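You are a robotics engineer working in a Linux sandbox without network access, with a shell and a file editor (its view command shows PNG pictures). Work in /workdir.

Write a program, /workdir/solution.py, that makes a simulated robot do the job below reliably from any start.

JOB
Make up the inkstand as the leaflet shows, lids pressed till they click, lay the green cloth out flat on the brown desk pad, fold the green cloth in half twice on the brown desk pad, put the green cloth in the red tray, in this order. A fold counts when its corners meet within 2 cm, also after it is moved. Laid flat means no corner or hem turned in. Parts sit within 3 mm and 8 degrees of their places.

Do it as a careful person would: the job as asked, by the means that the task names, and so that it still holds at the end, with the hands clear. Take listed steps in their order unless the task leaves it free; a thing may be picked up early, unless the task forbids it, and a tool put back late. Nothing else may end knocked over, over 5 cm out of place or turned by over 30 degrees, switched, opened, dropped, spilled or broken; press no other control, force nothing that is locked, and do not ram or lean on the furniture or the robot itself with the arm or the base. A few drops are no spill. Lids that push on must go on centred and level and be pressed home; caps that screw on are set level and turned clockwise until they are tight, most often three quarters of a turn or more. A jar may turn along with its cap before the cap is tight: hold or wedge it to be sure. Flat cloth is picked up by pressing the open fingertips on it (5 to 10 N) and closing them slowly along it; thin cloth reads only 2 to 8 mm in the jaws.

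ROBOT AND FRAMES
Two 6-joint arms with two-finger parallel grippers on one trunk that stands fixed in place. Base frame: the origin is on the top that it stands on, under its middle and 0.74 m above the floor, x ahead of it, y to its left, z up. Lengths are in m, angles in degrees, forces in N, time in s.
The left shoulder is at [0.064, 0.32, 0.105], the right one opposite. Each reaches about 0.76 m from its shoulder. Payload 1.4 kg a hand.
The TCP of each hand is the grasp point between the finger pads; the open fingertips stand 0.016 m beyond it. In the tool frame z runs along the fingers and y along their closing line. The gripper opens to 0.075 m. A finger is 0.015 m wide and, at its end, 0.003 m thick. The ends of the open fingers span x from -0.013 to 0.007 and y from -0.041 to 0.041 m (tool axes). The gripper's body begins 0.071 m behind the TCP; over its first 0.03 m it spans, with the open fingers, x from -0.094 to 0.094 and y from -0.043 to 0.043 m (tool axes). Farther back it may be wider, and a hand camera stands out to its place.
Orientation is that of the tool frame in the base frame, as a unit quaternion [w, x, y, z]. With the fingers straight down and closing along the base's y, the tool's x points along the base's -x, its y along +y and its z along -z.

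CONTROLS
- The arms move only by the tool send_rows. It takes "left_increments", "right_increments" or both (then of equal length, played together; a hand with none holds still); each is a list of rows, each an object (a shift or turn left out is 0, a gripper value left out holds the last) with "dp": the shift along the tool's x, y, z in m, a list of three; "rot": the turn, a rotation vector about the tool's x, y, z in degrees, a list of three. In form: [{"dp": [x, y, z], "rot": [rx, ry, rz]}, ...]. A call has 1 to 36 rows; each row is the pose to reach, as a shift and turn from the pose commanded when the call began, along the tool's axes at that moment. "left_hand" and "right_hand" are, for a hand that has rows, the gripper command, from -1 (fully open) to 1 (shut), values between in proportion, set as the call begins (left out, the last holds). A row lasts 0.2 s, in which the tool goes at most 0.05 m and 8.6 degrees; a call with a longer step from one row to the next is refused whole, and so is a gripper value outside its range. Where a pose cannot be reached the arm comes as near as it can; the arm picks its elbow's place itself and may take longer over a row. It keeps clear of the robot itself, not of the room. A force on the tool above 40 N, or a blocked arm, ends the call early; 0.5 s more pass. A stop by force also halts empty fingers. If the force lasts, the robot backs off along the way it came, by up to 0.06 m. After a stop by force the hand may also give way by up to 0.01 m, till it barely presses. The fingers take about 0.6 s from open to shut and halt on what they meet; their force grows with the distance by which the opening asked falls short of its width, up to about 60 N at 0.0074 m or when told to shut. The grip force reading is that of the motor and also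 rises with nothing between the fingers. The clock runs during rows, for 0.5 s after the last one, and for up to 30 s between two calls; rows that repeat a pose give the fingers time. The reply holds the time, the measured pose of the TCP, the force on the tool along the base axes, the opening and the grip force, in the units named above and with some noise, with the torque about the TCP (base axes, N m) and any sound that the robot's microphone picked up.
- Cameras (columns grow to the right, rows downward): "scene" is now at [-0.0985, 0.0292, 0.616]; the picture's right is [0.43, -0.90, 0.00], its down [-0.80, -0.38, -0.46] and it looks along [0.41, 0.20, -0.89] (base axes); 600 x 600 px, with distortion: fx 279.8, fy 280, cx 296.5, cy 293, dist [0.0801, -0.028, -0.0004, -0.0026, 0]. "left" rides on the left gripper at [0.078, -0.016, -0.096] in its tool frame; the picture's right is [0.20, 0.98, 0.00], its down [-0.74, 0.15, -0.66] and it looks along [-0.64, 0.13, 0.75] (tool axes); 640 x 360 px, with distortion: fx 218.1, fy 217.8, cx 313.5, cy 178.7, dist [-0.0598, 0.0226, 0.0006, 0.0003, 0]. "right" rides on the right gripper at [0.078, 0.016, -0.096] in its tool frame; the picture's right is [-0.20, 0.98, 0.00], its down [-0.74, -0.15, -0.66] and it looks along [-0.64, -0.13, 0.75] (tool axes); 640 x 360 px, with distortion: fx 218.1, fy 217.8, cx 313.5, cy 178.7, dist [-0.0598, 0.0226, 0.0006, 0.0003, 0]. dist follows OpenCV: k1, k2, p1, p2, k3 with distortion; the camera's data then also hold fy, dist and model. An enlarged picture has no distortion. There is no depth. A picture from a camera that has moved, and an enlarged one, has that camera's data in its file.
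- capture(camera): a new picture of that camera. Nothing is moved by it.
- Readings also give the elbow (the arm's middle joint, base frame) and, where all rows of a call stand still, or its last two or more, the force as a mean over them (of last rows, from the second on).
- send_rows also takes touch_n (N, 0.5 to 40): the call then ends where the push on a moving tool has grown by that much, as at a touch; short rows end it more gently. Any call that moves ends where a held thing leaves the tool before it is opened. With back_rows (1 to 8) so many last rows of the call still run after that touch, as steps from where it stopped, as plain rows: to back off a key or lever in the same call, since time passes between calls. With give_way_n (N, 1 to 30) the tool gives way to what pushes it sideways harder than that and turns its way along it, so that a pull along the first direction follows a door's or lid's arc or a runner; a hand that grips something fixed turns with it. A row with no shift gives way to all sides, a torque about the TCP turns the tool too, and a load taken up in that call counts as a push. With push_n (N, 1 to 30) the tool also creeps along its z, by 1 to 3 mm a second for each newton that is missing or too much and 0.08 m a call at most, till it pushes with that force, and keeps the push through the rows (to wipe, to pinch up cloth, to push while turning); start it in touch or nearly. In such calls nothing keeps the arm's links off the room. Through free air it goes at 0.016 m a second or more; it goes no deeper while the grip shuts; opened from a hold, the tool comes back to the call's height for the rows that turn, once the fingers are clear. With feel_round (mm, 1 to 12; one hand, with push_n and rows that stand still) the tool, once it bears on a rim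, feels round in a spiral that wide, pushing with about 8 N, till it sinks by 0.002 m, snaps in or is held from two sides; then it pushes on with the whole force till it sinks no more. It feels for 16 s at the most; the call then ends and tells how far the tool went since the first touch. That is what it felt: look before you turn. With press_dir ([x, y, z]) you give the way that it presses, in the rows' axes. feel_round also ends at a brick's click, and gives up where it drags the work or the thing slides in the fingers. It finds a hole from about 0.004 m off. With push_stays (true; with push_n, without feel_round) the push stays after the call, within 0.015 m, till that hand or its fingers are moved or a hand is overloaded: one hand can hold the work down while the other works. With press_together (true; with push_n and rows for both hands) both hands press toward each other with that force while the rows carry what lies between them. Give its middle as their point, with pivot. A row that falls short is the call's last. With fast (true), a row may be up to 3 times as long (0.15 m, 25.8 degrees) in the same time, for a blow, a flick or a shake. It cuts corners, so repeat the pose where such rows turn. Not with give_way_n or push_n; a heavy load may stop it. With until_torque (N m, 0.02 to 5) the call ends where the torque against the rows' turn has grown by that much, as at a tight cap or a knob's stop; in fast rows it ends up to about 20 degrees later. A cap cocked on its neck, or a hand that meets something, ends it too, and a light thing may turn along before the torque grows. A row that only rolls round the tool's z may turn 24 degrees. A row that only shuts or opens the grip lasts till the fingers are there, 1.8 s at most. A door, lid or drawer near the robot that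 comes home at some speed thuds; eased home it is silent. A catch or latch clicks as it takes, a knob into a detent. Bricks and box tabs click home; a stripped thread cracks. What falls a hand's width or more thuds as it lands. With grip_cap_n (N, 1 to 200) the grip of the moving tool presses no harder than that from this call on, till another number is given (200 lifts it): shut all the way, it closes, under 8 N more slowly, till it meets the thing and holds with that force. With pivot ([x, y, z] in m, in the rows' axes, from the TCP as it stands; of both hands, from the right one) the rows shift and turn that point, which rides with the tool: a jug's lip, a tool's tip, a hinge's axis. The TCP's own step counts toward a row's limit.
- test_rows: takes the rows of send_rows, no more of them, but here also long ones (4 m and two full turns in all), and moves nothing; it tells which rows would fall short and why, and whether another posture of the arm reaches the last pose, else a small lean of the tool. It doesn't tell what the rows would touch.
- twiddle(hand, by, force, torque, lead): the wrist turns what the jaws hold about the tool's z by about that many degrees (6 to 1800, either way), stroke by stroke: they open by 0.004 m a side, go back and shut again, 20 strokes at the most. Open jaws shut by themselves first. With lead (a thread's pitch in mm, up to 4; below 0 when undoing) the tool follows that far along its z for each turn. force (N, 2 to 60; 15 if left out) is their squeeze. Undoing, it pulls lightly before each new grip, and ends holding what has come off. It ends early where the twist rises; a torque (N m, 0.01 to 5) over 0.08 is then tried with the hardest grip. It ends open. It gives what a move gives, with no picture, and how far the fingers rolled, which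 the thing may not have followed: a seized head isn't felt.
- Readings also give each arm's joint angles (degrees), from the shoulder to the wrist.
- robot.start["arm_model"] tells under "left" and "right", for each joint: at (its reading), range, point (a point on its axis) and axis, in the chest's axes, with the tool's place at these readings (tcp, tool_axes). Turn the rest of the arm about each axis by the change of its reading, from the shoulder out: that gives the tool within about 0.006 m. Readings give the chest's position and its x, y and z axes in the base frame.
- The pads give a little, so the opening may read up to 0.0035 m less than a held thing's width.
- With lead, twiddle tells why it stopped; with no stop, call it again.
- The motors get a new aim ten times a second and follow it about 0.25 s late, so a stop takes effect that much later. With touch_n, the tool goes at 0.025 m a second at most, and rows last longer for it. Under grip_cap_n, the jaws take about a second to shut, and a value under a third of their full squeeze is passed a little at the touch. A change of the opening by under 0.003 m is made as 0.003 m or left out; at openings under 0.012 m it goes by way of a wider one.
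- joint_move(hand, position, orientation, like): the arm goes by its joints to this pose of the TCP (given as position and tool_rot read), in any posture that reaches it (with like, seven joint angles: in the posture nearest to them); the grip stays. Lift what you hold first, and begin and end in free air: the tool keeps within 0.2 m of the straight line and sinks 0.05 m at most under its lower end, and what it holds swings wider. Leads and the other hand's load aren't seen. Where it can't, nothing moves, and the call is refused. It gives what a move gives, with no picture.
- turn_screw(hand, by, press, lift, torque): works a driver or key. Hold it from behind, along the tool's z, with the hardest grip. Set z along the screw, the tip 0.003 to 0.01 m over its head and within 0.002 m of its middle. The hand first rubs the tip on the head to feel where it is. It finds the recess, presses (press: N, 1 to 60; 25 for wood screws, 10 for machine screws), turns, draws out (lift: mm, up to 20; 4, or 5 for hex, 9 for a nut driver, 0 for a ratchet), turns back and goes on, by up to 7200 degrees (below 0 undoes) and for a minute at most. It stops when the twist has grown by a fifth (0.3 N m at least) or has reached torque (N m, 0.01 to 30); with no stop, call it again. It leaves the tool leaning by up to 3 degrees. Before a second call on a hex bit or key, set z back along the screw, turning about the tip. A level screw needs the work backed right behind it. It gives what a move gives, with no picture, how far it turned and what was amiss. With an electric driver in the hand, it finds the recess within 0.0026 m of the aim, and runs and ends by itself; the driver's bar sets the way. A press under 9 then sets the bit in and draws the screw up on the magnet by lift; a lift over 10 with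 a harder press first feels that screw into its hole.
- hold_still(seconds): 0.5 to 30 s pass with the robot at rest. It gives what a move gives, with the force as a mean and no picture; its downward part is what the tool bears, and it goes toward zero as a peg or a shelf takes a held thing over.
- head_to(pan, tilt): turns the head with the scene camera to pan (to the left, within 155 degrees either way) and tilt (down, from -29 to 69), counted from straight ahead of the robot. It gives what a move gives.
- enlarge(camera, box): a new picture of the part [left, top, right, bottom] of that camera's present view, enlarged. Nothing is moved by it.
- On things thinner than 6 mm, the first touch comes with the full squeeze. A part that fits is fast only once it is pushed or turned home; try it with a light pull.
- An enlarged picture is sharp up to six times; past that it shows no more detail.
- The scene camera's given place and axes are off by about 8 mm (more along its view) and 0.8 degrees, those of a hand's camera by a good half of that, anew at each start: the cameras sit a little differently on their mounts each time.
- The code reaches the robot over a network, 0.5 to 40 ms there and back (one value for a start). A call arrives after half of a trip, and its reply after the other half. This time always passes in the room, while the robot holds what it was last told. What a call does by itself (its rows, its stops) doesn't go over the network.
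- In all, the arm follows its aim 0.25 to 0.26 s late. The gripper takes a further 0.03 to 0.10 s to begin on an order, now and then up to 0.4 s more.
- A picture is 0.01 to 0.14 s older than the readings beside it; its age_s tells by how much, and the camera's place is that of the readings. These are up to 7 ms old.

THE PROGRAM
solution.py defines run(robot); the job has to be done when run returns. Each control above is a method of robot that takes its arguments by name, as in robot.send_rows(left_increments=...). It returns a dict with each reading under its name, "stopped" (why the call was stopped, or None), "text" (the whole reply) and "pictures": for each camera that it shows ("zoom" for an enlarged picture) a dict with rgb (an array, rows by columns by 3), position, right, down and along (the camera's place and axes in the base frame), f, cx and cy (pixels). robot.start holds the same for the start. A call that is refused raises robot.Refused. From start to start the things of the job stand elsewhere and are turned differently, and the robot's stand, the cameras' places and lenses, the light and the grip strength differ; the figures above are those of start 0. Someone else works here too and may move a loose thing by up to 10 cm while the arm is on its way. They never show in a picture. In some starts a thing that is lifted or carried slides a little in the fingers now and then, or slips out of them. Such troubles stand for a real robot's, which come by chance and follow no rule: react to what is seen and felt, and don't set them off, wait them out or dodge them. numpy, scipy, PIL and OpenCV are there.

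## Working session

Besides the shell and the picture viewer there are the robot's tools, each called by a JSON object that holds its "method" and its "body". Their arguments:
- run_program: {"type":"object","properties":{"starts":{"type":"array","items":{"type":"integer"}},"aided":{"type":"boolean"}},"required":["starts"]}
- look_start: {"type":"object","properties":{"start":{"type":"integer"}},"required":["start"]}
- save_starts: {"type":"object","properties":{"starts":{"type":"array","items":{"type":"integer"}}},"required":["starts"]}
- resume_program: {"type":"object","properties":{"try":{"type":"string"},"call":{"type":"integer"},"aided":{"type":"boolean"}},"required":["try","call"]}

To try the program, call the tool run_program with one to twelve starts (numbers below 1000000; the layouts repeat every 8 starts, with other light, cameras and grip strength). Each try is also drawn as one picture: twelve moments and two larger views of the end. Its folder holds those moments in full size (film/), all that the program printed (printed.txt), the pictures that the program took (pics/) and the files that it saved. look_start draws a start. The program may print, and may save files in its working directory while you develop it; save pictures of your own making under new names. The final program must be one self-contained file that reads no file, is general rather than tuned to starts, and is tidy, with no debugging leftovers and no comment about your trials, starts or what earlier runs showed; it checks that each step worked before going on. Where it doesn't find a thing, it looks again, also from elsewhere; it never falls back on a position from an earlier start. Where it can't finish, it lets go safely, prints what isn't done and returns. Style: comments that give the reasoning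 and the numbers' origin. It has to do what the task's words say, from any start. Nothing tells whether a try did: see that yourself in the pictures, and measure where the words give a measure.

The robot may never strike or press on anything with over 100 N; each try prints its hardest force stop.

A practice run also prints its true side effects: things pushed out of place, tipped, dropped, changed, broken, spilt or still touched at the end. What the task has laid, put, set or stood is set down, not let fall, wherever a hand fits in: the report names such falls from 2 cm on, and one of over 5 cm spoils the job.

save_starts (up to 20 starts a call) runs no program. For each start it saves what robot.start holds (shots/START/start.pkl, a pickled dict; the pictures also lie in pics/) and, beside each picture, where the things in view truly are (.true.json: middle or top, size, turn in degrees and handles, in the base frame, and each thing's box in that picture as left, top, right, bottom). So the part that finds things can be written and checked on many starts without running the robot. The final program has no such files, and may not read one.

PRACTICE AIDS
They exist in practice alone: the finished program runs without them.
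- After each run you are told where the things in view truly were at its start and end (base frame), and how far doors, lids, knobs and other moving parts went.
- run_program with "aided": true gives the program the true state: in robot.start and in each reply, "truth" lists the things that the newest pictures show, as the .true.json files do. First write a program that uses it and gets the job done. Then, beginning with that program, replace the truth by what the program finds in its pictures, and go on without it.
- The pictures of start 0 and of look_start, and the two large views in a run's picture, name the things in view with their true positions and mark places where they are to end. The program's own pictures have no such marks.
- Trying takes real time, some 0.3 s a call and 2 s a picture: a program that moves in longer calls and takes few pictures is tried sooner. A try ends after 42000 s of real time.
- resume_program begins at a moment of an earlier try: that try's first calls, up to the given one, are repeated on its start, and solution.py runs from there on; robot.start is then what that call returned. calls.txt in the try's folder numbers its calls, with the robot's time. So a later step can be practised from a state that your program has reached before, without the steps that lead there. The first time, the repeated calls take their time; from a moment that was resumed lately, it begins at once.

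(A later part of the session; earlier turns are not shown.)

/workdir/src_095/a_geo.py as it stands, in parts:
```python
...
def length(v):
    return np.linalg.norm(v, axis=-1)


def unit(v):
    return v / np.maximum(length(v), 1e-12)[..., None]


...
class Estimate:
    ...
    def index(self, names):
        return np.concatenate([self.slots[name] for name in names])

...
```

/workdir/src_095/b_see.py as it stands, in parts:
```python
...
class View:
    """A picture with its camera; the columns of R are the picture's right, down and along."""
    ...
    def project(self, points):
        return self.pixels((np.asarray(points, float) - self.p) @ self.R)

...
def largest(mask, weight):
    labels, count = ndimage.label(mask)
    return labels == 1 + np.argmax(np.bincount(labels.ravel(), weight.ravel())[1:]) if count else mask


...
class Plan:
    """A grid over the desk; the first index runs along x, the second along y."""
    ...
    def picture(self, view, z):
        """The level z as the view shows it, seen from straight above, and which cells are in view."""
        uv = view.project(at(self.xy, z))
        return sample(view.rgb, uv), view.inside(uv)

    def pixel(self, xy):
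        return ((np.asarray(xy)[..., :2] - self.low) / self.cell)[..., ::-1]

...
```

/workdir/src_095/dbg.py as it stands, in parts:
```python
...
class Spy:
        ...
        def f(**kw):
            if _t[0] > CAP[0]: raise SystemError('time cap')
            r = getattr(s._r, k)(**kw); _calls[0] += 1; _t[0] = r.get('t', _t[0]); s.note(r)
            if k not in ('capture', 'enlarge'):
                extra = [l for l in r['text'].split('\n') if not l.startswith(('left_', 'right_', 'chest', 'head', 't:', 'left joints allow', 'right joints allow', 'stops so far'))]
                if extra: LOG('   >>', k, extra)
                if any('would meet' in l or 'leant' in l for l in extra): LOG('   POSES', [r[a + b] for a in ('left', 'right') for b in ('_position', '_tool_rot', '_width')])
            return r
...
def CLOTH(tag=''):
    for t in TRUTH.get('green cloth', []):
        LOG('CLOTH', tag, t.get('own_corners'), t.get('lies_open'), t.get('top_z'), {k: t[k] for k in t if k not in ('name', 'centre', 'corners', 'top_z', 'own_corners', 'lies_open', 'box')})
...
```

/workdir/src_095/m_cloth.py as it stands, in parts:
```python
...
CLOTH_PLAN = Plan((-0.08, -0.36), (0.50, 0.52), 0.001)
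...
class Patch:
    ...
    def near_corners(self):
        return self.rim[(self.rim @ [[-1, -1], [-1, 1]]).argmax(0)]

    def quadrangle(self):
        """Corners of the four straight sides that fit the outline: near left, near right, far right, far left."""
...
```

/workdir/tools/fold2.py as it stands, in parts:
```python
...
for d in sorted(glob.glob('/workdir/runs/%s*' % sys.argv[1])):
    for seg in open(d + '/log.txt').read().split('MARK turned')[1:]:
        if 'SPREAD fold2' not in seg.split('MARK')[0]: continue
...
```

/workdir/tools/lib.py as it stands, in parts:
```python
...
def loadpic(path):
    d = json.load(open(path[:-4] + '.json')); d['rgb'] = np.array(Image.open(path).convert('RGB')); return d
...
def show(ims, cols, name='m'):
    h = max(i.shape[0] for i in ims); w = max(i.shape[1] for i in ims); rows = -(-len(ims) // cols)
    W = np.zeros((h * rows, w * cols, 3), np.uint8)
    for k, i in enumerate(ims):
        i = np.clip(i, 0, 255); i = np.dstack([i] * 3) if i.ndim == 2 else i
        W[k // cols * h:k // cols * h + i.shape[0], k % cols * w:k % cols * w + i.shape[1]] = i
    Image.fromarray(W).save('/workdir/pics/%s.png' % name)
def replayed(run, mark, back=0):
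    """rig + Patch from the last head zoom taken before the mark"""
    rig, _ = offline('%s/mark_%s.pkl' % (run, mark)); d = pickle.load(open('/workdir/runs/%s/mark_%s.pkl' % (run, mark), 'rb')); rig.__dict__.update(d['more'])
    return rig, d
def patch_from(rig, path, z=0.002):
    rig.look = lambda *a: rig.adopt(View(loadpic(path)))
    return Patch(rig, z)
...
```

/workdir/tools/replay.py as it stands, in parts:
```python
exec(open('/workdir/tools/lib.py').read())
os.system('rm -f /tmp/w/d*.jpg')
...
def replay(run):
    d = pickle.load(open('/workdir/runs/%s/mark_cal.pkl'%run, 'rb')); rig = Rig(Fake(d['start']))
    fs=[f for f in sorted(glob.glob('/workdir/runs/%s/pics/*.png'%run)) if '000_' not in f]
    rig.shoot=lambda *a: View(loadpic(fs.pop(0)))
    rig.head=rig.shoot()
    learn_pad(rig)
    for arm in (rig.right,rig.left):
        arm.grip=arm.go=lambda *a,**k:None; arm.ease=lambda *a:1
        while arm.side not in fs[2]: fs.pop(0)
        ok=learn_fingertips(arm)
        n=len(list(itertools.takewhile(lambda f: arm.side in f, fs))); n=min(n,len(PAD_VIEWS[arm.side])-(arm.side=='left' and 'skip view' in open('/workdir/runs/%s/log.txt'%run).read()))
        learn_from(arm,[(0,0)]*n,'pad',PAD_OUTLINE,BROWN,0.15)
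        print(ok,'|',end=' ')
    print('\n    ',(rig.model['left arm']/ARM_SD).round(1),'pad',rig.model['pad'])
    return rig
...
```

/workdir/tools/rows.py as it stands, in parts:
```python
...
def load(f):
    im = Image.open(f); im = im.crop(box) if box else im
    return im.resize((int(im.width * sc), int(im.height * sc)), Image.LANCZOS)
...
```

View /workdir/pics/m.png

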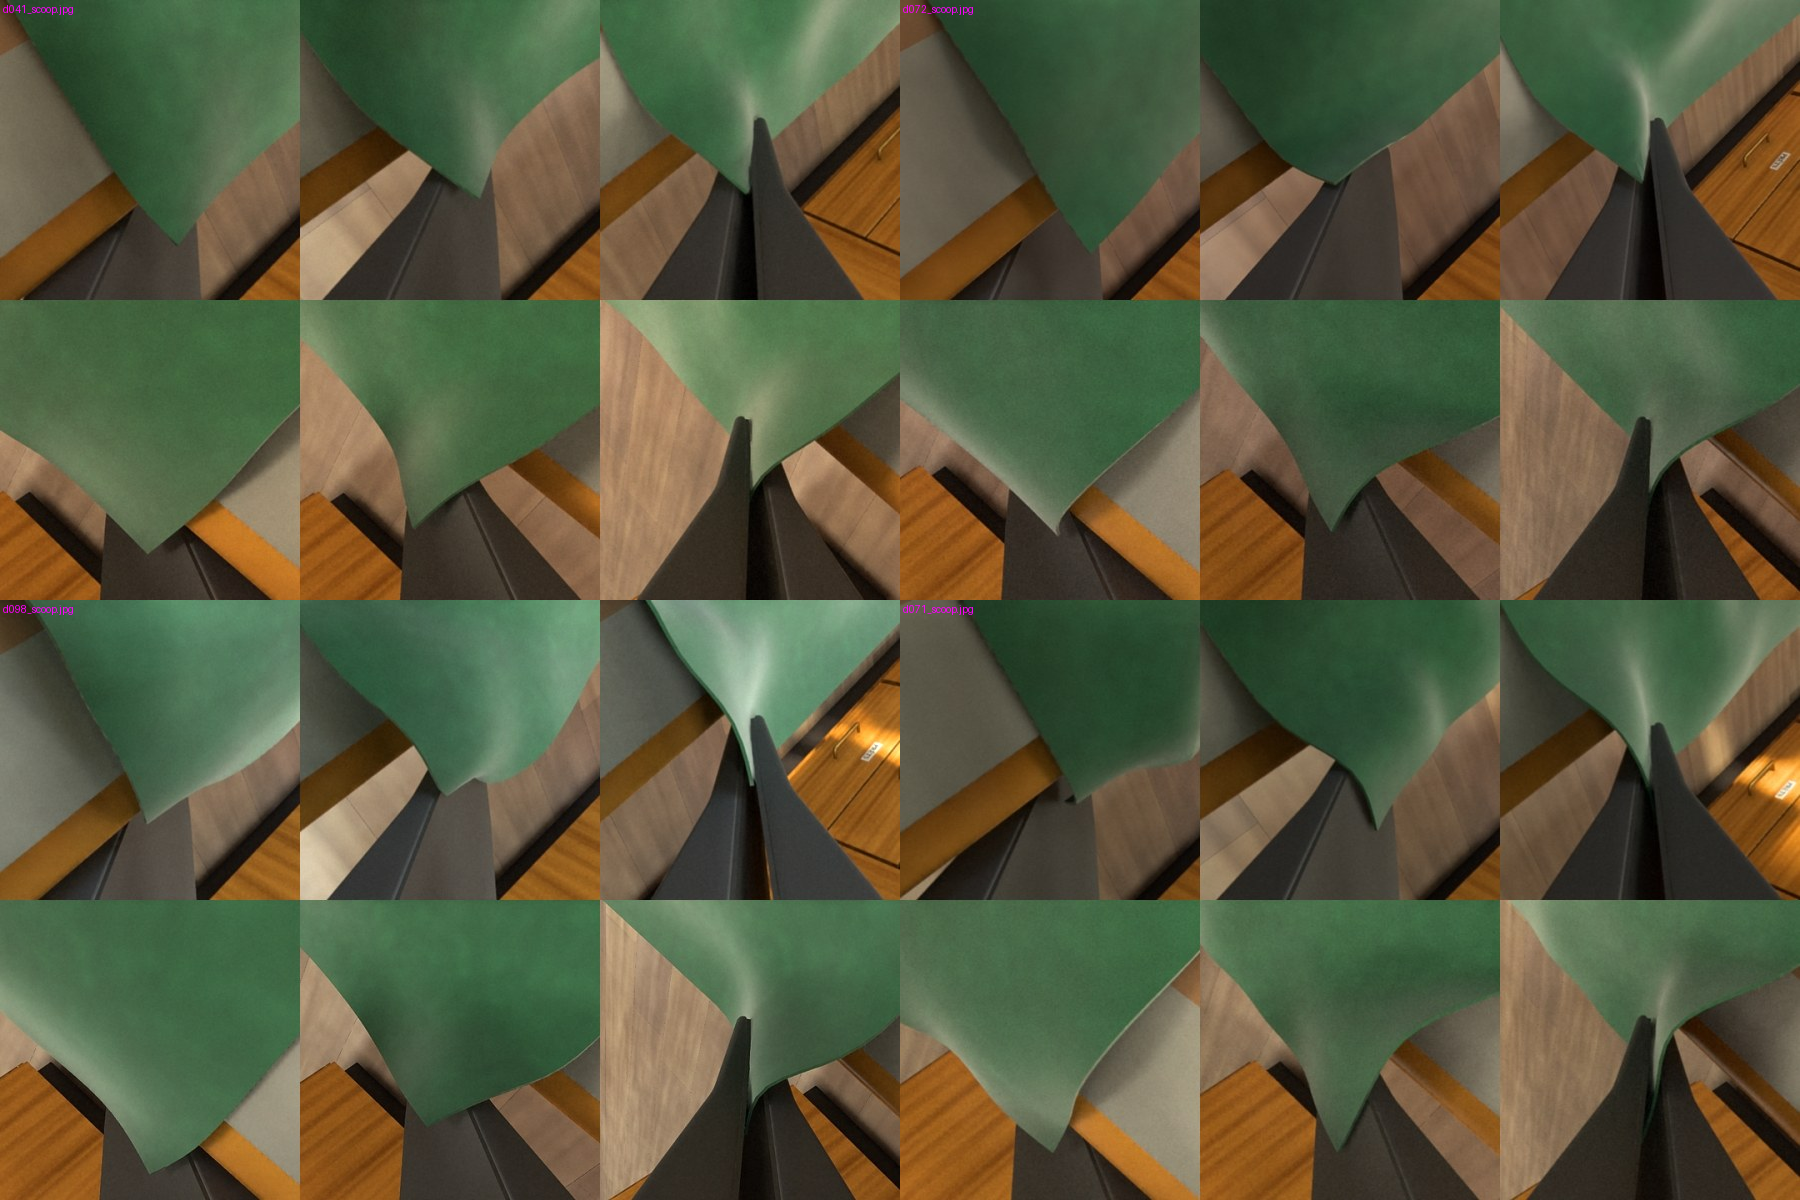

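```bash
cd /workdir && cat > tools/growth.py <<'E'
import re,glob,sys,numpy as np
from scipy.spatial.distance import cdist
# corners in the cloth's own axes (u: along fold 1's travel, v: the other), relative to the lowest layer's corner
for d in sorted(sum((glob.glob('/workdir/runs/%s*' % a) for a in sys.argv[1:]), [])):
    for seg in open(d+'/log.txt').read().split('MARK flat')[1:]:
        seg=seg.split('TROUBLE')[0]
        C=[(n,float(a),np.array(eval(c))*1000) for n,a,c in re.findall(r'CLOTH \d+ (\w+) area (\S+) (\[\[.*\]\])', seg)]
        h=[c for c in C if c[0]=='half']
        if len(h)<2: continue
        half=h[0][2]; o=np.argsort(half[:,2]); lo,hi=[sorted(k,key=lambda i:half[i,1]) for k in (o[:2],o[2:])]
        order=[lo[0],hi[0],hi[1],lo[1]]
        out=[]
        two=[c[2] for c in C if c[0]=='p' and 0.4<c[1]<0.65]
        out.append(' '.join('%2.0f/%-2.0f'%tuple(np.linalg.norm((c[hi]-c[lo])[:,:2],axis=1)) for c in two))
        four=[c[2][order] for c in C if c[0] in('p','end') and c[1]<0.4]
        if not four: continue
        out.append(' '.join('%2.0f'%cdist(c,c).max() for c in four))
        a=(four[0]-four[0][0])[1:,:2]; b=(four[-1]-four[-1][0])[1:,:2]
        print(d[-11:].replace('_start',' '),' | '.join(out), '| fold2', np.c_[-a[:,1],-a[:,0]].round().astype(int).tolist(), 'end', np.c_[b[:,0],-b[:,1]].round().astype(int).tolist())
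E
python3 tools/growth.py 073 078 088 095
```

```text
073 16 26/17 25/17 25/18 | 29 29 27 128 | fold2 [[28, -1], [13, 13], [2, -9]] end [[-8, 24], [-73, 102], [4, 0]]
073 17 11/6   9/5   9/5   9/6  | 23 23 21 18 | fold2 [[7, -5], [-15, 1], [-6, -15]] end [[10, 4], [2, -12], [15, -7]]
073 18 17/11 15/9  16/10 | 54 54 51 54 | fold2 [[21, -9], [-23, 22], [-7, -3]] end [[-6, 18], [-23, -33], [-1, -13]]
073 19  7/9   8/7   9/7  | 18 18 21 13 | fold2 [[5, 2], [-11, 4], [-5, -6]] end [[-8, 0], [-6, -11], [2, -5]]
073 20  5/10  4/9   5/9  | 38 38 38 39 | fold2 [[5, -3], [-3, -7], [23, -30]] end [[3, 2], [3, -4], [28, 26]]
078 24  4/4   5/4   5/2  | 23 23 25 | fold2 [[-6, 1], [6, 16], [4, 22]] end [[-5, 2], [5, 19], [4, 24]]
078 24  3/3   2/3   2/1  | 15 13 18 21 | fold2 [[1, -1], [-3, 6], [-3, 13]] end [[4, 1], [2, 5], [3, 21]]
078 25  5/24  3/24  4/26 | 105 | fold2 [[2, -3], [-86, -56], [-10, 16]] end [[3, 2], [56, -86], [-16, -10]]
078 25  6/10  5/10  5/11  5/8  | 16 14 17 16 | fold2 [[-3, -1], [-15, 5], [-6, 7]] end [[-2, 0], [-8, 1], [7, 1]]
078 27  6/3   6/3   6/2  | 17 14 21 18 | fold2 [[-5, 4], [-7, 1], [-12, 11]] end [[-2, 5], [-1, 3], [0, 18]]
078 28  1/6   3/4   2/8  | 12  9 10 10 | fold2 [[-1, 3], [-5, 6], [-5, 9]] end [[1, 3], [0, 6], [0, 9]]
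078 29  4/7   2/5   3/5  | 20 19 21 17 | fold2 [[1, -2], [-3, 4], [-9, 14]] end [[2, -1], [-1, 3], [1, 16]]
078 30  4/4   6/4   5/4  | 17 18 21 26 | fold2 [[-4, 4], [-5, 13], [-4, 17]] end [[-4, 5], [-2, 12], [-6, 25]]
078 30  8/2   9/1   7/2  | 20 16 19 23 | fold2 [[0, 7], [1, 15], [-6, 19]] end [[4, 5], [-2, 22], [-2, 23]]
078 31  4/4   5/2   5/3  | 17  8 16  8 | fold2 [[-3, 2], [-4, -1], [-7, 5]] end [[2, 1], [4, -2], [5, 5]]
078 32  2/6   2/6   2/5  | 37 | fold2 [[-2, 0], [-25, 27], [-19, 32]] end [[0, -2], [-27, -25], [-32, -19]]
078 32  9/8  10/7  10/5  | 14 | fold2 [[7, -7], [-1, 2], [-2, 4]] end [[7, 7], [-2, -1], [-4, -2]]
078 32 23/14 25/14 24/10 | 37 34 34 36 | fold2 [[-18, 16], [-19, 20], [-14, 34]] end [[-22, 19], [-17, 7], [-11, 34]]
088 37  9/10  9/5   9/4  | 13 14 14 13 | fold2 [[-7, 1], [-5, 1], [-2, -1]] end [[-3, 1], [0, 0], [5, -2]]
088 39  8/4   7/4   6/4  | 11 14 12 11 | fold2 [[-4, 4], [3, 6], [-4, 7]] end [[-5, 5], [5, 9], [1, 6]]
088 41  5/6   6/7   6/7  |  8  8  7  9 | fold2 [[-5, 3], [-1, -3], [-4, 4]] end [[-2, 4], [1, -2], [5, -2]]
088 42 14/2  16/3  14/4  | 23 23 24 26 | fold2 [[-21, 10], [-9, 1], [-9, 4]] end [[-26, 3], [-13, 1], [-10, 0]]
088 43  5/4   5/4   4/4  |  7  4  9  6 | fold2 [[-1, 3], [1, 1], [-5, 2]] end [[-4, 5], [0, 5], [-2, 1]]
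088 44  3/8   4/7   3/5  |  5  6  7  8 | fold2 [[-3, 1], [-1, -1], [-1, -2]] end [[-1, 2], [1, -1], [2, -4]]
088 45 10/11 13/9  12/11 | 32 24 22 | fold2 [[-19, 7], [-13, -15], [-9, -6]] end [[-19, 8], [-14, -5], [-5, 0]]
088 47 17/7  20/6  19/5  | 24 | fold2 [[-23, 8], [-21, -2], [-18, 3]] end [[-8, -23], [2, -21], [-3, -18]]
095 38 13/4  10/5   8/5  | 11 16 17 21 | fold2 [[-8, 4], [-4, -4], [-9, 4]] end [[-11, 3], [-1, -10], [-11, 9]]
095 40  4/4   5/4   5/4  | 19 19 21 15 | fold2 [[-4, 4], [-9, -5], [-4, 2]] end [[-1, 4], [-9, 11], [1, 3]]
095 42 24/4  23/2  23/2  | 24 23 23 | fold2 [[-17, -15], [-1, -2], [-4, -2]] end [[-16, -14], [-1, 0], [-2, 1]]
095 45  1/7   2/6   3/6  |  5  5  8  5 | fold2 [[2, -1], [-1, 1], [0, -2]] end [[2, 0], [-2, 1], [1, -2]]
095 47 11/4  11/2   9/2  | 21 18 24 24 | fold2 [[-7, 6], [-10, -7], [-11, 10]] end [[-5, 6], [-9, -18], [-4, 5]]
095 51 15/4  17/6  16/3  | 30 | fold2 [[-24, 18], [-12, 7], [-14, 13]] end [[-18, -24], [-7, -12], [-13, -14]]
095 52 28/30 31/30 30/30 | 74 | fold2 [[-30, 6], [-73, -10], [-10, -3]] end [[-6, -30], [10, -73], [3, -10]]
```

```bash
cd /workdir && cat > tools/layerset.py <<'E'
exec(open('/workdir/tools/lib.py').read())
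D=[]
for d in sorted(sum((glob.glob('/workdir/runs/%s*' % a) for a in sys.argv[2:]), [])):
    run=d.split('/')[-1]; log=open(d+'/log.txt').read()
    if 'MARK flat' not in log: continue
    Z=sorted(glob.glob(d+'/pics/*_zoom.png'),key=lambda f:int(f.split('/')[-1].split('_')[0]))
    E=[int(re.match(r'\D*(\d+)',l)[1]) for l in open(d+'/calls.txt') if 'enlarge' in l]
    if len(Z)!=len(E): print(run,len(Z),len(E)); continue
    rig,_=replayed(run,'flat'+log.split('MARK flat')[1][0].strip())
    for seg in log.split('MARK flat')[1:]:
        C=[(int(k),n,float(a),np.array(eval(c))) for k,n,a,c in re.findall(r'\[(\d+) \d+s\] CLOTH \d+ (\w+) area (\S+) (\[\[.*\]\])', seg.split('TROUBLE')[0])]
        two=[c for c in C if c[1]=='p' and 0.4<c[2]<0.65][1:2]; four=[c for c in C if c[1]=='p' and c[2]<0.4][:1]
        for kind,cs in (('two',two),('four',four)):
            for c in cs:
                P=patch_from(rig,Z[E.index(c[0])]); k=P.near_corners()[0]
                plan=Plan(k-0.02,k+0.06,0.0005); im=plan.picture(P.view,0.002)[0]
                T=c[3][np.argsort(length(c[3][:,:2]-k))[:2 if kind=='two' else 4]]
                seen=P.view.p[:2]+(T-P.view.p)[:,:2]*((0.002-P.view.p[2])/(T[:,2]-P.view.p[2]))[:,None]
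                P.light=CLOTH_PLAN.picture(P.view,0.002)[0][...,1].astype(np.float32); del P.view,P.hidden,P.creased; P.depth=P.depth.astype(np.float32)
                D.append(dict(run=run,kind=kind,im=im,px=plan.pixel(seen),spread=cdist(T,T).max()*1000,P=P))
pickle.dump(D,open('/tmp/%s.pkl'%sys.argv[1],'wb'))
ims=[]
for e in sorted(D,key=lambda e:(e['kind'],e['spread'])):
    g=e['im'][...,1]; g=g/np.median(g[80:,80:])*130; im=cv2.resize(np.dstack([g]*3).clip(0,255).astype(np.uint8),None,fx=1.25,fy=1.25,interpolation=cv2.INTER_CUBIC)
    for q in e['px']: cv2.circle(im,tuple(int(t*1.25) for t in q),2,(255,0,0),-1)
    im=im[::-1,::-1].copy(); cv2.putText(im,'%s %s %.0f'%(e['run'].replace('_start','/'),e['kind'],e['spread']),(2,12),0,0.45,(255,255,0)); ims.append(im)
show(ims,9); print(len(D))
E
python3 tools/layerset.py layers 078 088 095
```

```text
57
```

View /workdir/pics/m.png

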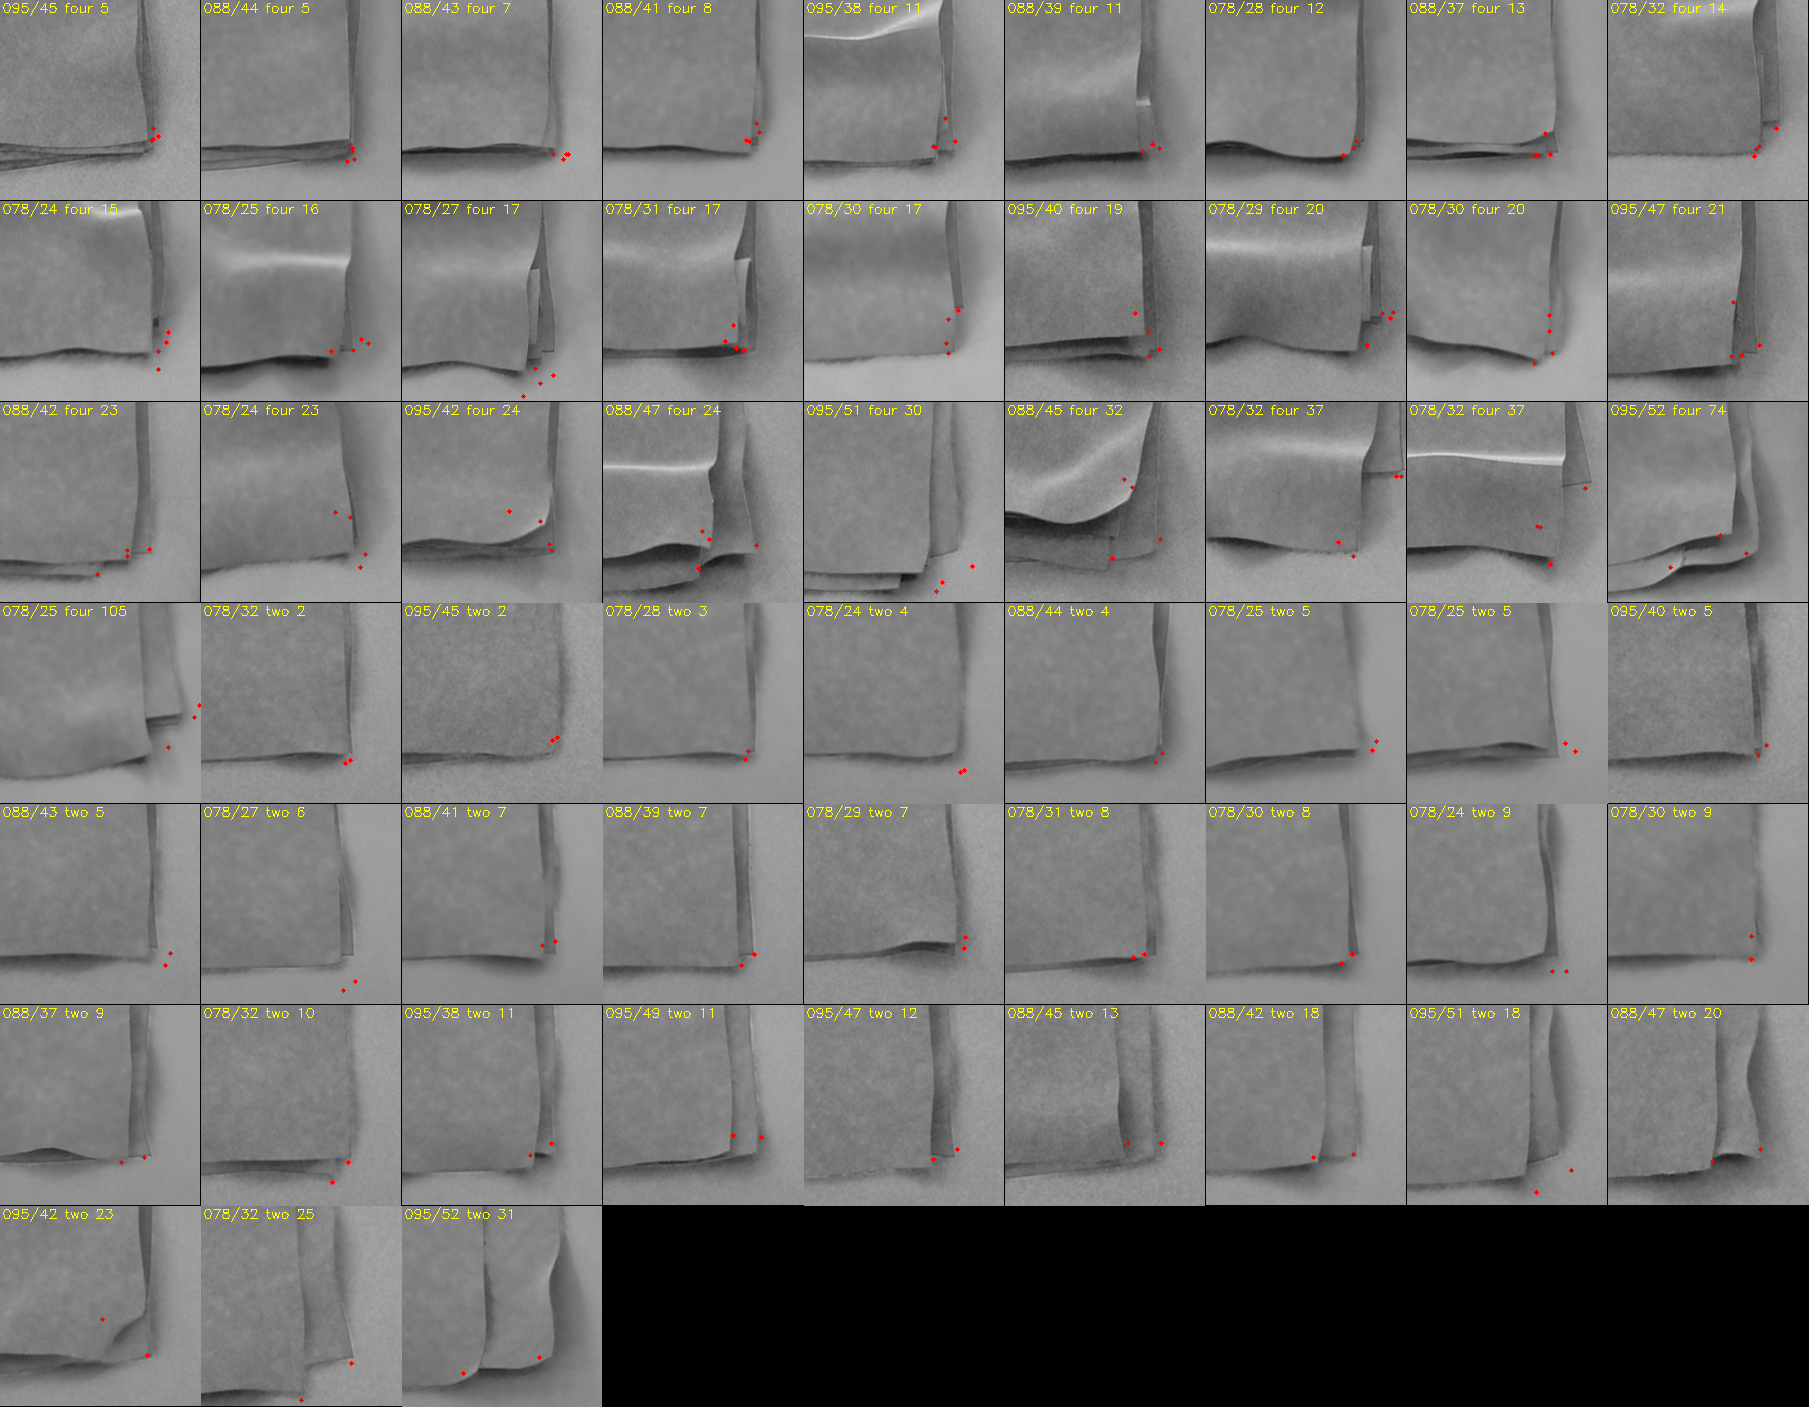

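```bash
cd /workdir && cat > /tmp/l2.py <<'E'
exec(open('/workdir/tools/lib.py').read())
D=pickle.load(open('/tmp/layers.pkl','rb')); ims=[]
for e in sorted(D,key=lambda e:(e['kind'],e['spread'])):
    P=e['P']; q=P.quadrangle(); k=q[1]
    g=ndimage.gaussian_gradient_magnitude(np.log(P.light+5),1.2)
    lab,n=ndimage.label((g>0.022)&P.mask); big=np.isin(lab,1+np.flatnonzero(np.bincount(lab.ravel())[1:]>25))
    near=length(CLOTH_PLAN.xy-k)<0.035
    top=ndimage.binary_opening(P.mask&~big,iterations=5); top=largest(top,top); top=ndimage.binary_dilation(top,np.ones((3,3)),3,P.mask&~big)
    u=unit(q[1]-q[0])+unit(q[1]-q[2]); X=CLOTH_PLAN.xy[top]; c=X[(X@u).argmax()]
    R=P.rim[length(P.rim-k)<0.05]; a,b=unit(q[1]-q[0]),unit(q[1]-q[2]); gapv=np.array([((R-c)@a).max(),((R-c)@b).max()])
    print(e['run'],e['kind'],'%.0f'%e['spread'],'deep %.0f'%(1000*P.depth[big&near].max(initial=0)),'gap',(gapv*1000).round(),'%.0f'%(1000*length(gapv)), 'hump', (big&(P.depth>0.02)&(length(CLOTH_PLAN.xy-k)<0.08)).sum())
E
python3 /tmp/l2.py
```

```text
095_start45 four 5 deep 8 gap [ 8. 10.] 12 hump 0
088_start44 four 5 deep 10 gap [ 6. 15.] 16 hump 0
088_start43 four 7 deep 7 gap [7. 6.] 9 hump 1
088_start41 four 8 deep 6 gap [7. 3.] 7 hump 0
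095_start38 four 11 deep 9 gap [10.  7.] 12 hump 505
088_start39 four 11 deep 25 gap [6. 9.] 11 hump 98
078_start28 four 12 deep 7 gap [9. 5.] 10 hump 201
088_start37 four 13 deep 9 gap [ 3. 14.] 15 hump 0
078_start32 four 14 deep 12 gap [10.  4.] 11 hump 274
078_start24 four 15 deep 7 gap [11.  4.] 11 hump 303
078_start25 four 16 deep 12 gap [11.  7.] 13 hump 407
078_start27 four 17 deep 14 gap [15.  4.] 15 hump 142
078_start31 four 17 deep 10 gap [11.  9.] 14 hump 298
078_start30 four 17 deep 17 gap [ 6. 77.] 77 hump 428
095_start40 four 19 deep 11 gap [ 8. 12.] 15 hump 45
078_start29 four 20 deep 15 gap [ 9. 54.] 55 hump 728
078_start30 four 20 deep 7 gap [ 5. 93.] 93 hump 199
095_start47 four 21 deep 12 gap [14.  6.] 15 hump 284
088_start42 four 23 deep 10 gap [12. 10.] 15 hump 0
078_start24 four 23 deep 5 gap [4. 5.] 6 hump 192
095_start42 four 24 deep 12 gap [ 7. 18.] 19 hump 0
088_start47 four 24 deep 16 gap [15. 54.] 56 hump 376
095_start51 four 30 deep 14 gap [16. 10.] 19 hump 0
088_start45 four 32 deep 22 gap [ 8. 69.] 69 hump 683
078_start32 four 37 deep 3 gap [16. -0.] 16 hump 405
078_start32 four 37 deep 9 gap [15. 44.] 46 hump 432
095_start52 four 74 deep 15 gap [15. 21.] 26 hump 39
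078_start25 four 105 deep 15 gap [16. 10.] 19 hump 20
078_start32 two 2 deep 6 gap [4. 5.] 7 hump 0
095_start45 two 2 deep 5 gap [2. 7.] 8 hump 0
078_start28 two 3 deep 6 gap [2. 5.] 5 hump 0
078_start24 two 4 deep 4 gap [5. 6.] 7 hump 0
088_start44 two 4 deep 5 gap [8. 7.] 11 hump 0
078_start25 two 5 deep 6 gap [2. 8.] 8 hump 0
078_start25 two 5 deep 9 gap [4. 9.] 10 hump 0
095_start40 two 5 deep 6 gap [3. 5.] 6 hump 0
088_start43 two 5 deep 6 gap [6. 3.] 7 hump 0
078_start27 two 6 deep 8 gap [7. 4.] 8 hump 0
088_start41 two 7 deep 8 gap [7. 3.] 8 hump 0
088_start39 two 7 deep 9 gap [9. 4.] 10 hump 0
078_start29 two 7 deep 7 gap [3. 9.] 9 hump 0
078_start31 two 8 deep 7 gap [7. 6.] 9 hump 0
078_start30 two 8 deep 6 gap [7. 6.] 9 hump 0
078_start24 two 9 deep 8 gap [8. 8.] 11 hump 0
078_start30 two 9 deep 4 gap [5. 0.] 5 hump 0
088_start37 two 9 deep 10 gap [12.  4.] 12 hump 0
078_start32 two 10 deep 9 gap [1. 8.] 8 hump 0
095_start38 two 11 deep 8 gap [11.  4.] 12 hump 0
095_start49 two 11 deep 13 gap [15.  8.] 17 hump 0
095_start47 two 12 deep 11 gap [12.  5.] 13 hump 0
088_start45 two 13 deep 20 gap [25.  2.] 25 hump 0
088_start42 two 18 deep 15 gap [ 2. 15.] 15 hump 0
095_start51 two 18 deep 14 gap [17.  6.] 18 hump 0
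088_start47 two 20 deep 17 gap [22.  6.] 23 hump 0
095_start42 two 23 deep 15 gap [ 7. 23.] 24 hump 0
078_start32 two 25 deep 18 gap [19.  4.] 19 hump 0
095_start52 two 31 deep 22 gap [ 5. 14.] 15 hump 291
```

```bash
cd /workdir && cat > /tmp/v2.py <<'E'
exec(open('/workdir/tools/lib.py').read())
ims=[]
for run in ('095_start38','095_start47','088_start39','095_start45'):
    d='/workdir/runs/'+run; log=open(d+'/log.txt').read()
    A=sorted([f for f in glob.glob(d+'/pics/*.png') if 'zoom' in f or 'scene' in f],key=lambda f:int(f.split('/')[-1].split('_')[0]))
    Z=[f for f in A if 'zoom' in f]
    E=[int(re.match(r'\D*(\d+)',l)[1]) for l in open(d+'/calls.txt') if 'enlarge' in l]
    seg=log.split('MARK turned')[-1]
    C=[(int(k),n,float(a)) for k,n,a in re.findall(r'\[(\d+) \d+s\] CLOTH \d+ (\w+) area (\S+)', seg)]
    h=[i for i,c in enumerate(C) if c[1]=='half'][0]
    f=Z[E.index(C[h][0])]; dn=A[A.index(f)+1]
    for g in (f,dn,Z[E.index(C[h+1][0])],Z[E.index(C[h+2][0])]):
        im=np.array(Image.open(g).convert('RGB')).astype(np.float32)
        if 'scene' in g:
            u,v=View(loadpic(g)).project(np.array([0.3,0.11,0.0])).astype(int); im=im[v-60:v+60,u-60:u+60]
        im=cv2.resize(im,(400,400),interpolation=cv2.INTER_CUBIC); ims.append(255*(im.clip(0,255)/255)**0.8*1.2)
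show(ims,4)
E
python3 /tmp/v2.py
```

```text
(no output)
```

View /workdir/pics/m.png

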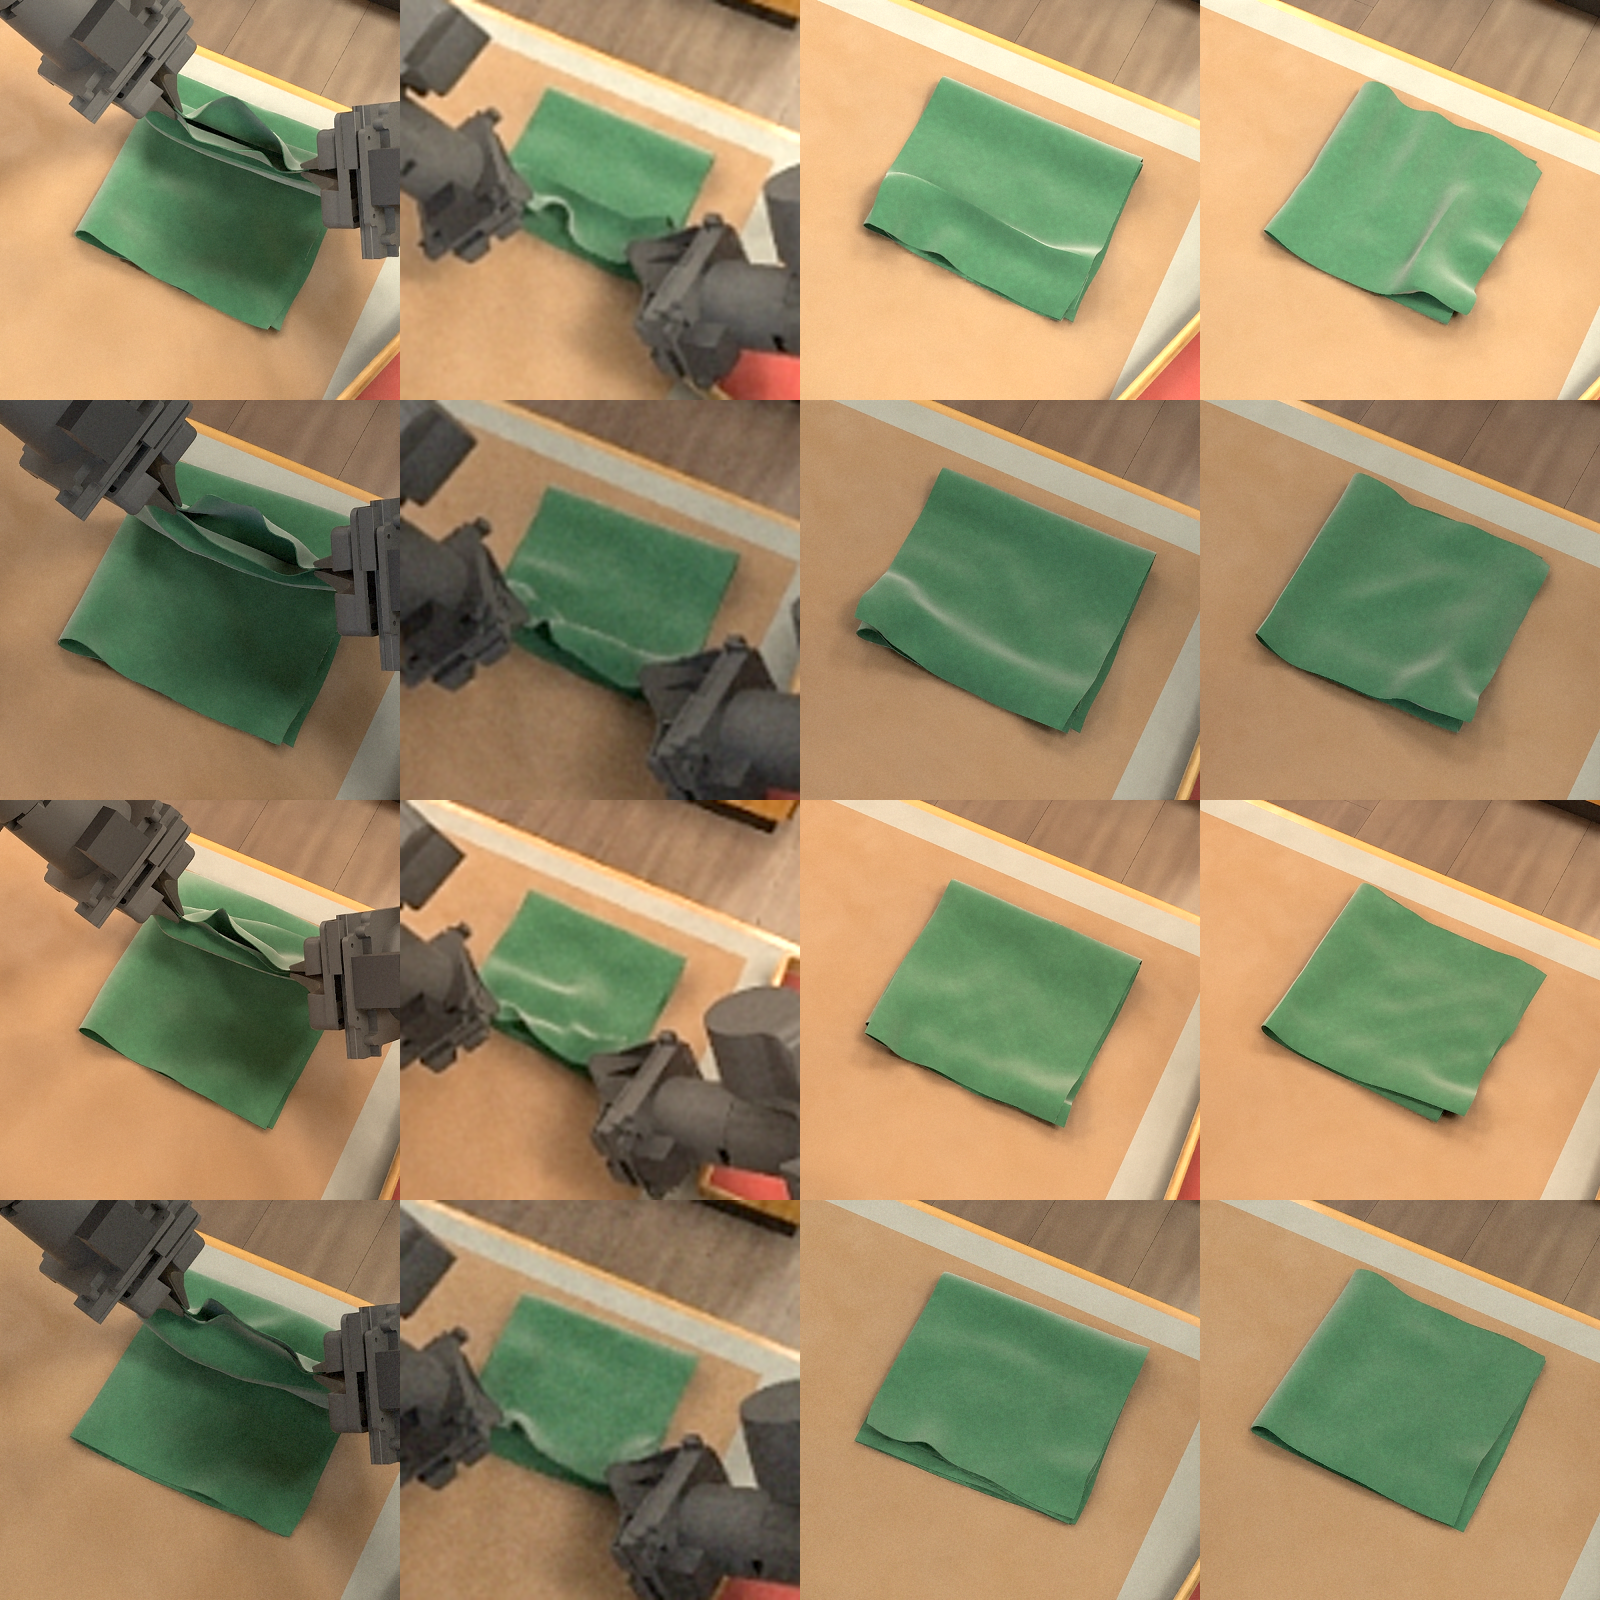

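```bash
cd /workdir; for v in 068 073 078 088; do echo == $v; grep -n -E "arch = |0\.11, span|way = .*flip|0\.15\)\]" src_$v/p_fold.py | cut -c1-200; done; sed -n '/^def pinch/,/^def check_hold/p' src_088/n_cloth.py; sed -n '/^def step_aside/,/^def /p' src/d_cal.py
```

```text
== 068
== 073
== 078
269:    carry_between(rig, [(rig.brink + 0.01, y, 0.05, span, 0, 0), (rig.brink + 0.04, y, 0.11, span, 0, 0.15)], step=0.012)
271:    arch = [(0.14, 0.125, 0.45), (0.07, 0.113, 0.7)]
277:    arch = [(0.012, 0.06, 0.9), (0, 0.011, 1)]
== 088
270:    carry_between(rig, [(rig.brink + 0.01, y, 0.05, span, 0, 0), (rig.brink + 0.04, y, 0.11, span, 0, 0.15)], step=0.012)
272:    arch = [(0.15, 0.10, 0.45), (0.085, 0.06, 0.8)]
278:    arch = [(0.025, 0.025, 1), (0, 0.009, 1)]
def pinch(stance):
    """Press the open fingertips on the cloth, shut them on a ridge of it and raise that a little."""
    arm = stance.arm
    arm.yaw, arm.tilt, arm.inner, arm.opening = stance.yaw, (stance.pitch, 0, 0), stance.inner, GATHER
    if not arm.rig.rehearsing: LOG('stance', arm.side, stance.spot, 'cost %.2f yaw %.0f pitch %.0f' % (stance.cost, stance.yaw, stance.pitch))
    set_down(arm.rig, {arm: (at(stance.spot, 0.08), stance.open.pose[1])}, 7)
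    work_fingers(arm.rig, [arm], NIP, stance.meet, 0.012)
    arm.move(arm.goal[0] + 0.015 * UP, step=0.004)
    if not arm.rig.rehearsing: LOG('pinched', arm.width)
    check_hold([arm])


def check_hold(arms):
def step_aside(rig, arms=None):
    for arm in arms or (rig.right, rig.left):
        if length(arm.tips - ASIDE[arm.side][0]) > 0.01:
            arm.go(*arm.lean(*ASIDE[arm.side]))


def beside_pad(rig, height):
```

```bash
cd /workdir; grep -n "^NIP" src_088/m_cloth.py; sed -n '/^def work_fingers/,/^def pinch/p' src_088/n_cloth.py; sed -n '/^def check_hold/,/^def let_go/p' src_088/n_cloth.py; for r in 079 080 081 082 083 084 085 086 087; do for d in runs/${r}_*; do echo "$d $(grep -h -E 'arch = ' $d/solution.py | tr -d ' ' | tr '\n' ' ') $(grep -h SPREAD $d/log.txt | cut -d']' -f2- | cut -c1-80 | tr '\n' ' ')"; done; done
```

```text
8:NIP = 0.0004  # asked for this opening, the fingers hold cloth with 10 N; shut hard, they mat its layers together
def work_fingers(rig, arms, opening, meet=0, step=0.007, rest=0):
    """Open or shut pressing fingers; meet 1 keeps the inner one still, 0 their middle.

    They go in steps, because a lower layer of cloth only follows fingers that are slow.
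    """
    starts = {arm: (*arm.goal, arm.opening) for arm in arms}
    steps = max(1, int(np.ceil(max(abs(arm.opening - opening) for arm in arms) / step)))
    for share in np.arange(1, steps + 1) / steps:
        closed = {arm: share * (start[2] - opening) for arm, start in starts.items()}
        poses = {arm: [(p + meet * arm.inner * R[:, 1] * closed[arm] / 2, R)] for arm, (p, R, _) in starts.items()}
        openings = {arm: start[2] - closed[arm] for arm, start in starts.items()}
        for _ in range(3):
            try:
                rig.play(poses, openings, rest=rest, free=False, grip_cap_n=200)
                break
            except Trouble:  # a ridge that collapses between the fingers is taken for a thing lost
                pass


def pinch(stance):
def check_hold(arms):
    if min(arm.width for arm in arms) < EMPTY:
        raise Trouble('a hand does not hold the cloth')


def let_go(rig, arms, opening=0.04):
runs/079_start27 arch=[(0.15,0.10,0.45),(0.085,0.06,0.8)] arch=[(0.025,0.025,1),(0,0.009,1)]   SPREAD fold2 5 [[-1, 2, -1], [-1, -3, 0], [-1, 1, 1], [2, -2, -2]] [0.244 0.034  SPREAD end 9 [[-4, -1, -1], [2, -2, -1], [5, 1, 1], [-2, 1, -1]] [ 0.301 -0.215 
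runs/080_start33 arch=[(0.15,0.10,0.45),(0.085,0.06,0.8)] arch=[(0.025,0.025,1),(0,0.009,1)]  
runs/081_start26 arch=[(0.15,0.10,0.45),(0.085,0.06,0.8)] arch=[(0.025,0.025,1),(0,0.009,1)]  
runs/082_start33 arch=[(0.15,0.10,0.45),(0.085,0.06,0.8)] arch=[(0.025,0.025,1),(0,0.009,1)]  
runs/083_start33 arch=[(0.15,0.10,0.45),(0.085,0.06,0.8)] arch=[(0.025,0.025,1),(0,0.009,1)]  
runs/084_start26 arch=[(0.15,0.10,0.45),(0.085,0.06,0.8)] arch=[(0.025,0.025,1),(0,0.009,1)]  
runs/085_start33 arch=[(0.15,0.10,0.45),(0.085,0.06,0.8)] arch=[(0.025,0.025,1),(0,0.009,1)]  
runs/086_start26 arch=[(0.15,0.10,0.45),(0.085,0.06,0.8)] arch=[(0.025,0.025,1),(0,0.009,1)]  
runs/087_start26 arch=[(0.15,0.10,0.45),(0.085,0.06,0.8)] arch=[(0.025,0.025,1),(0,0.009,1)]  
```

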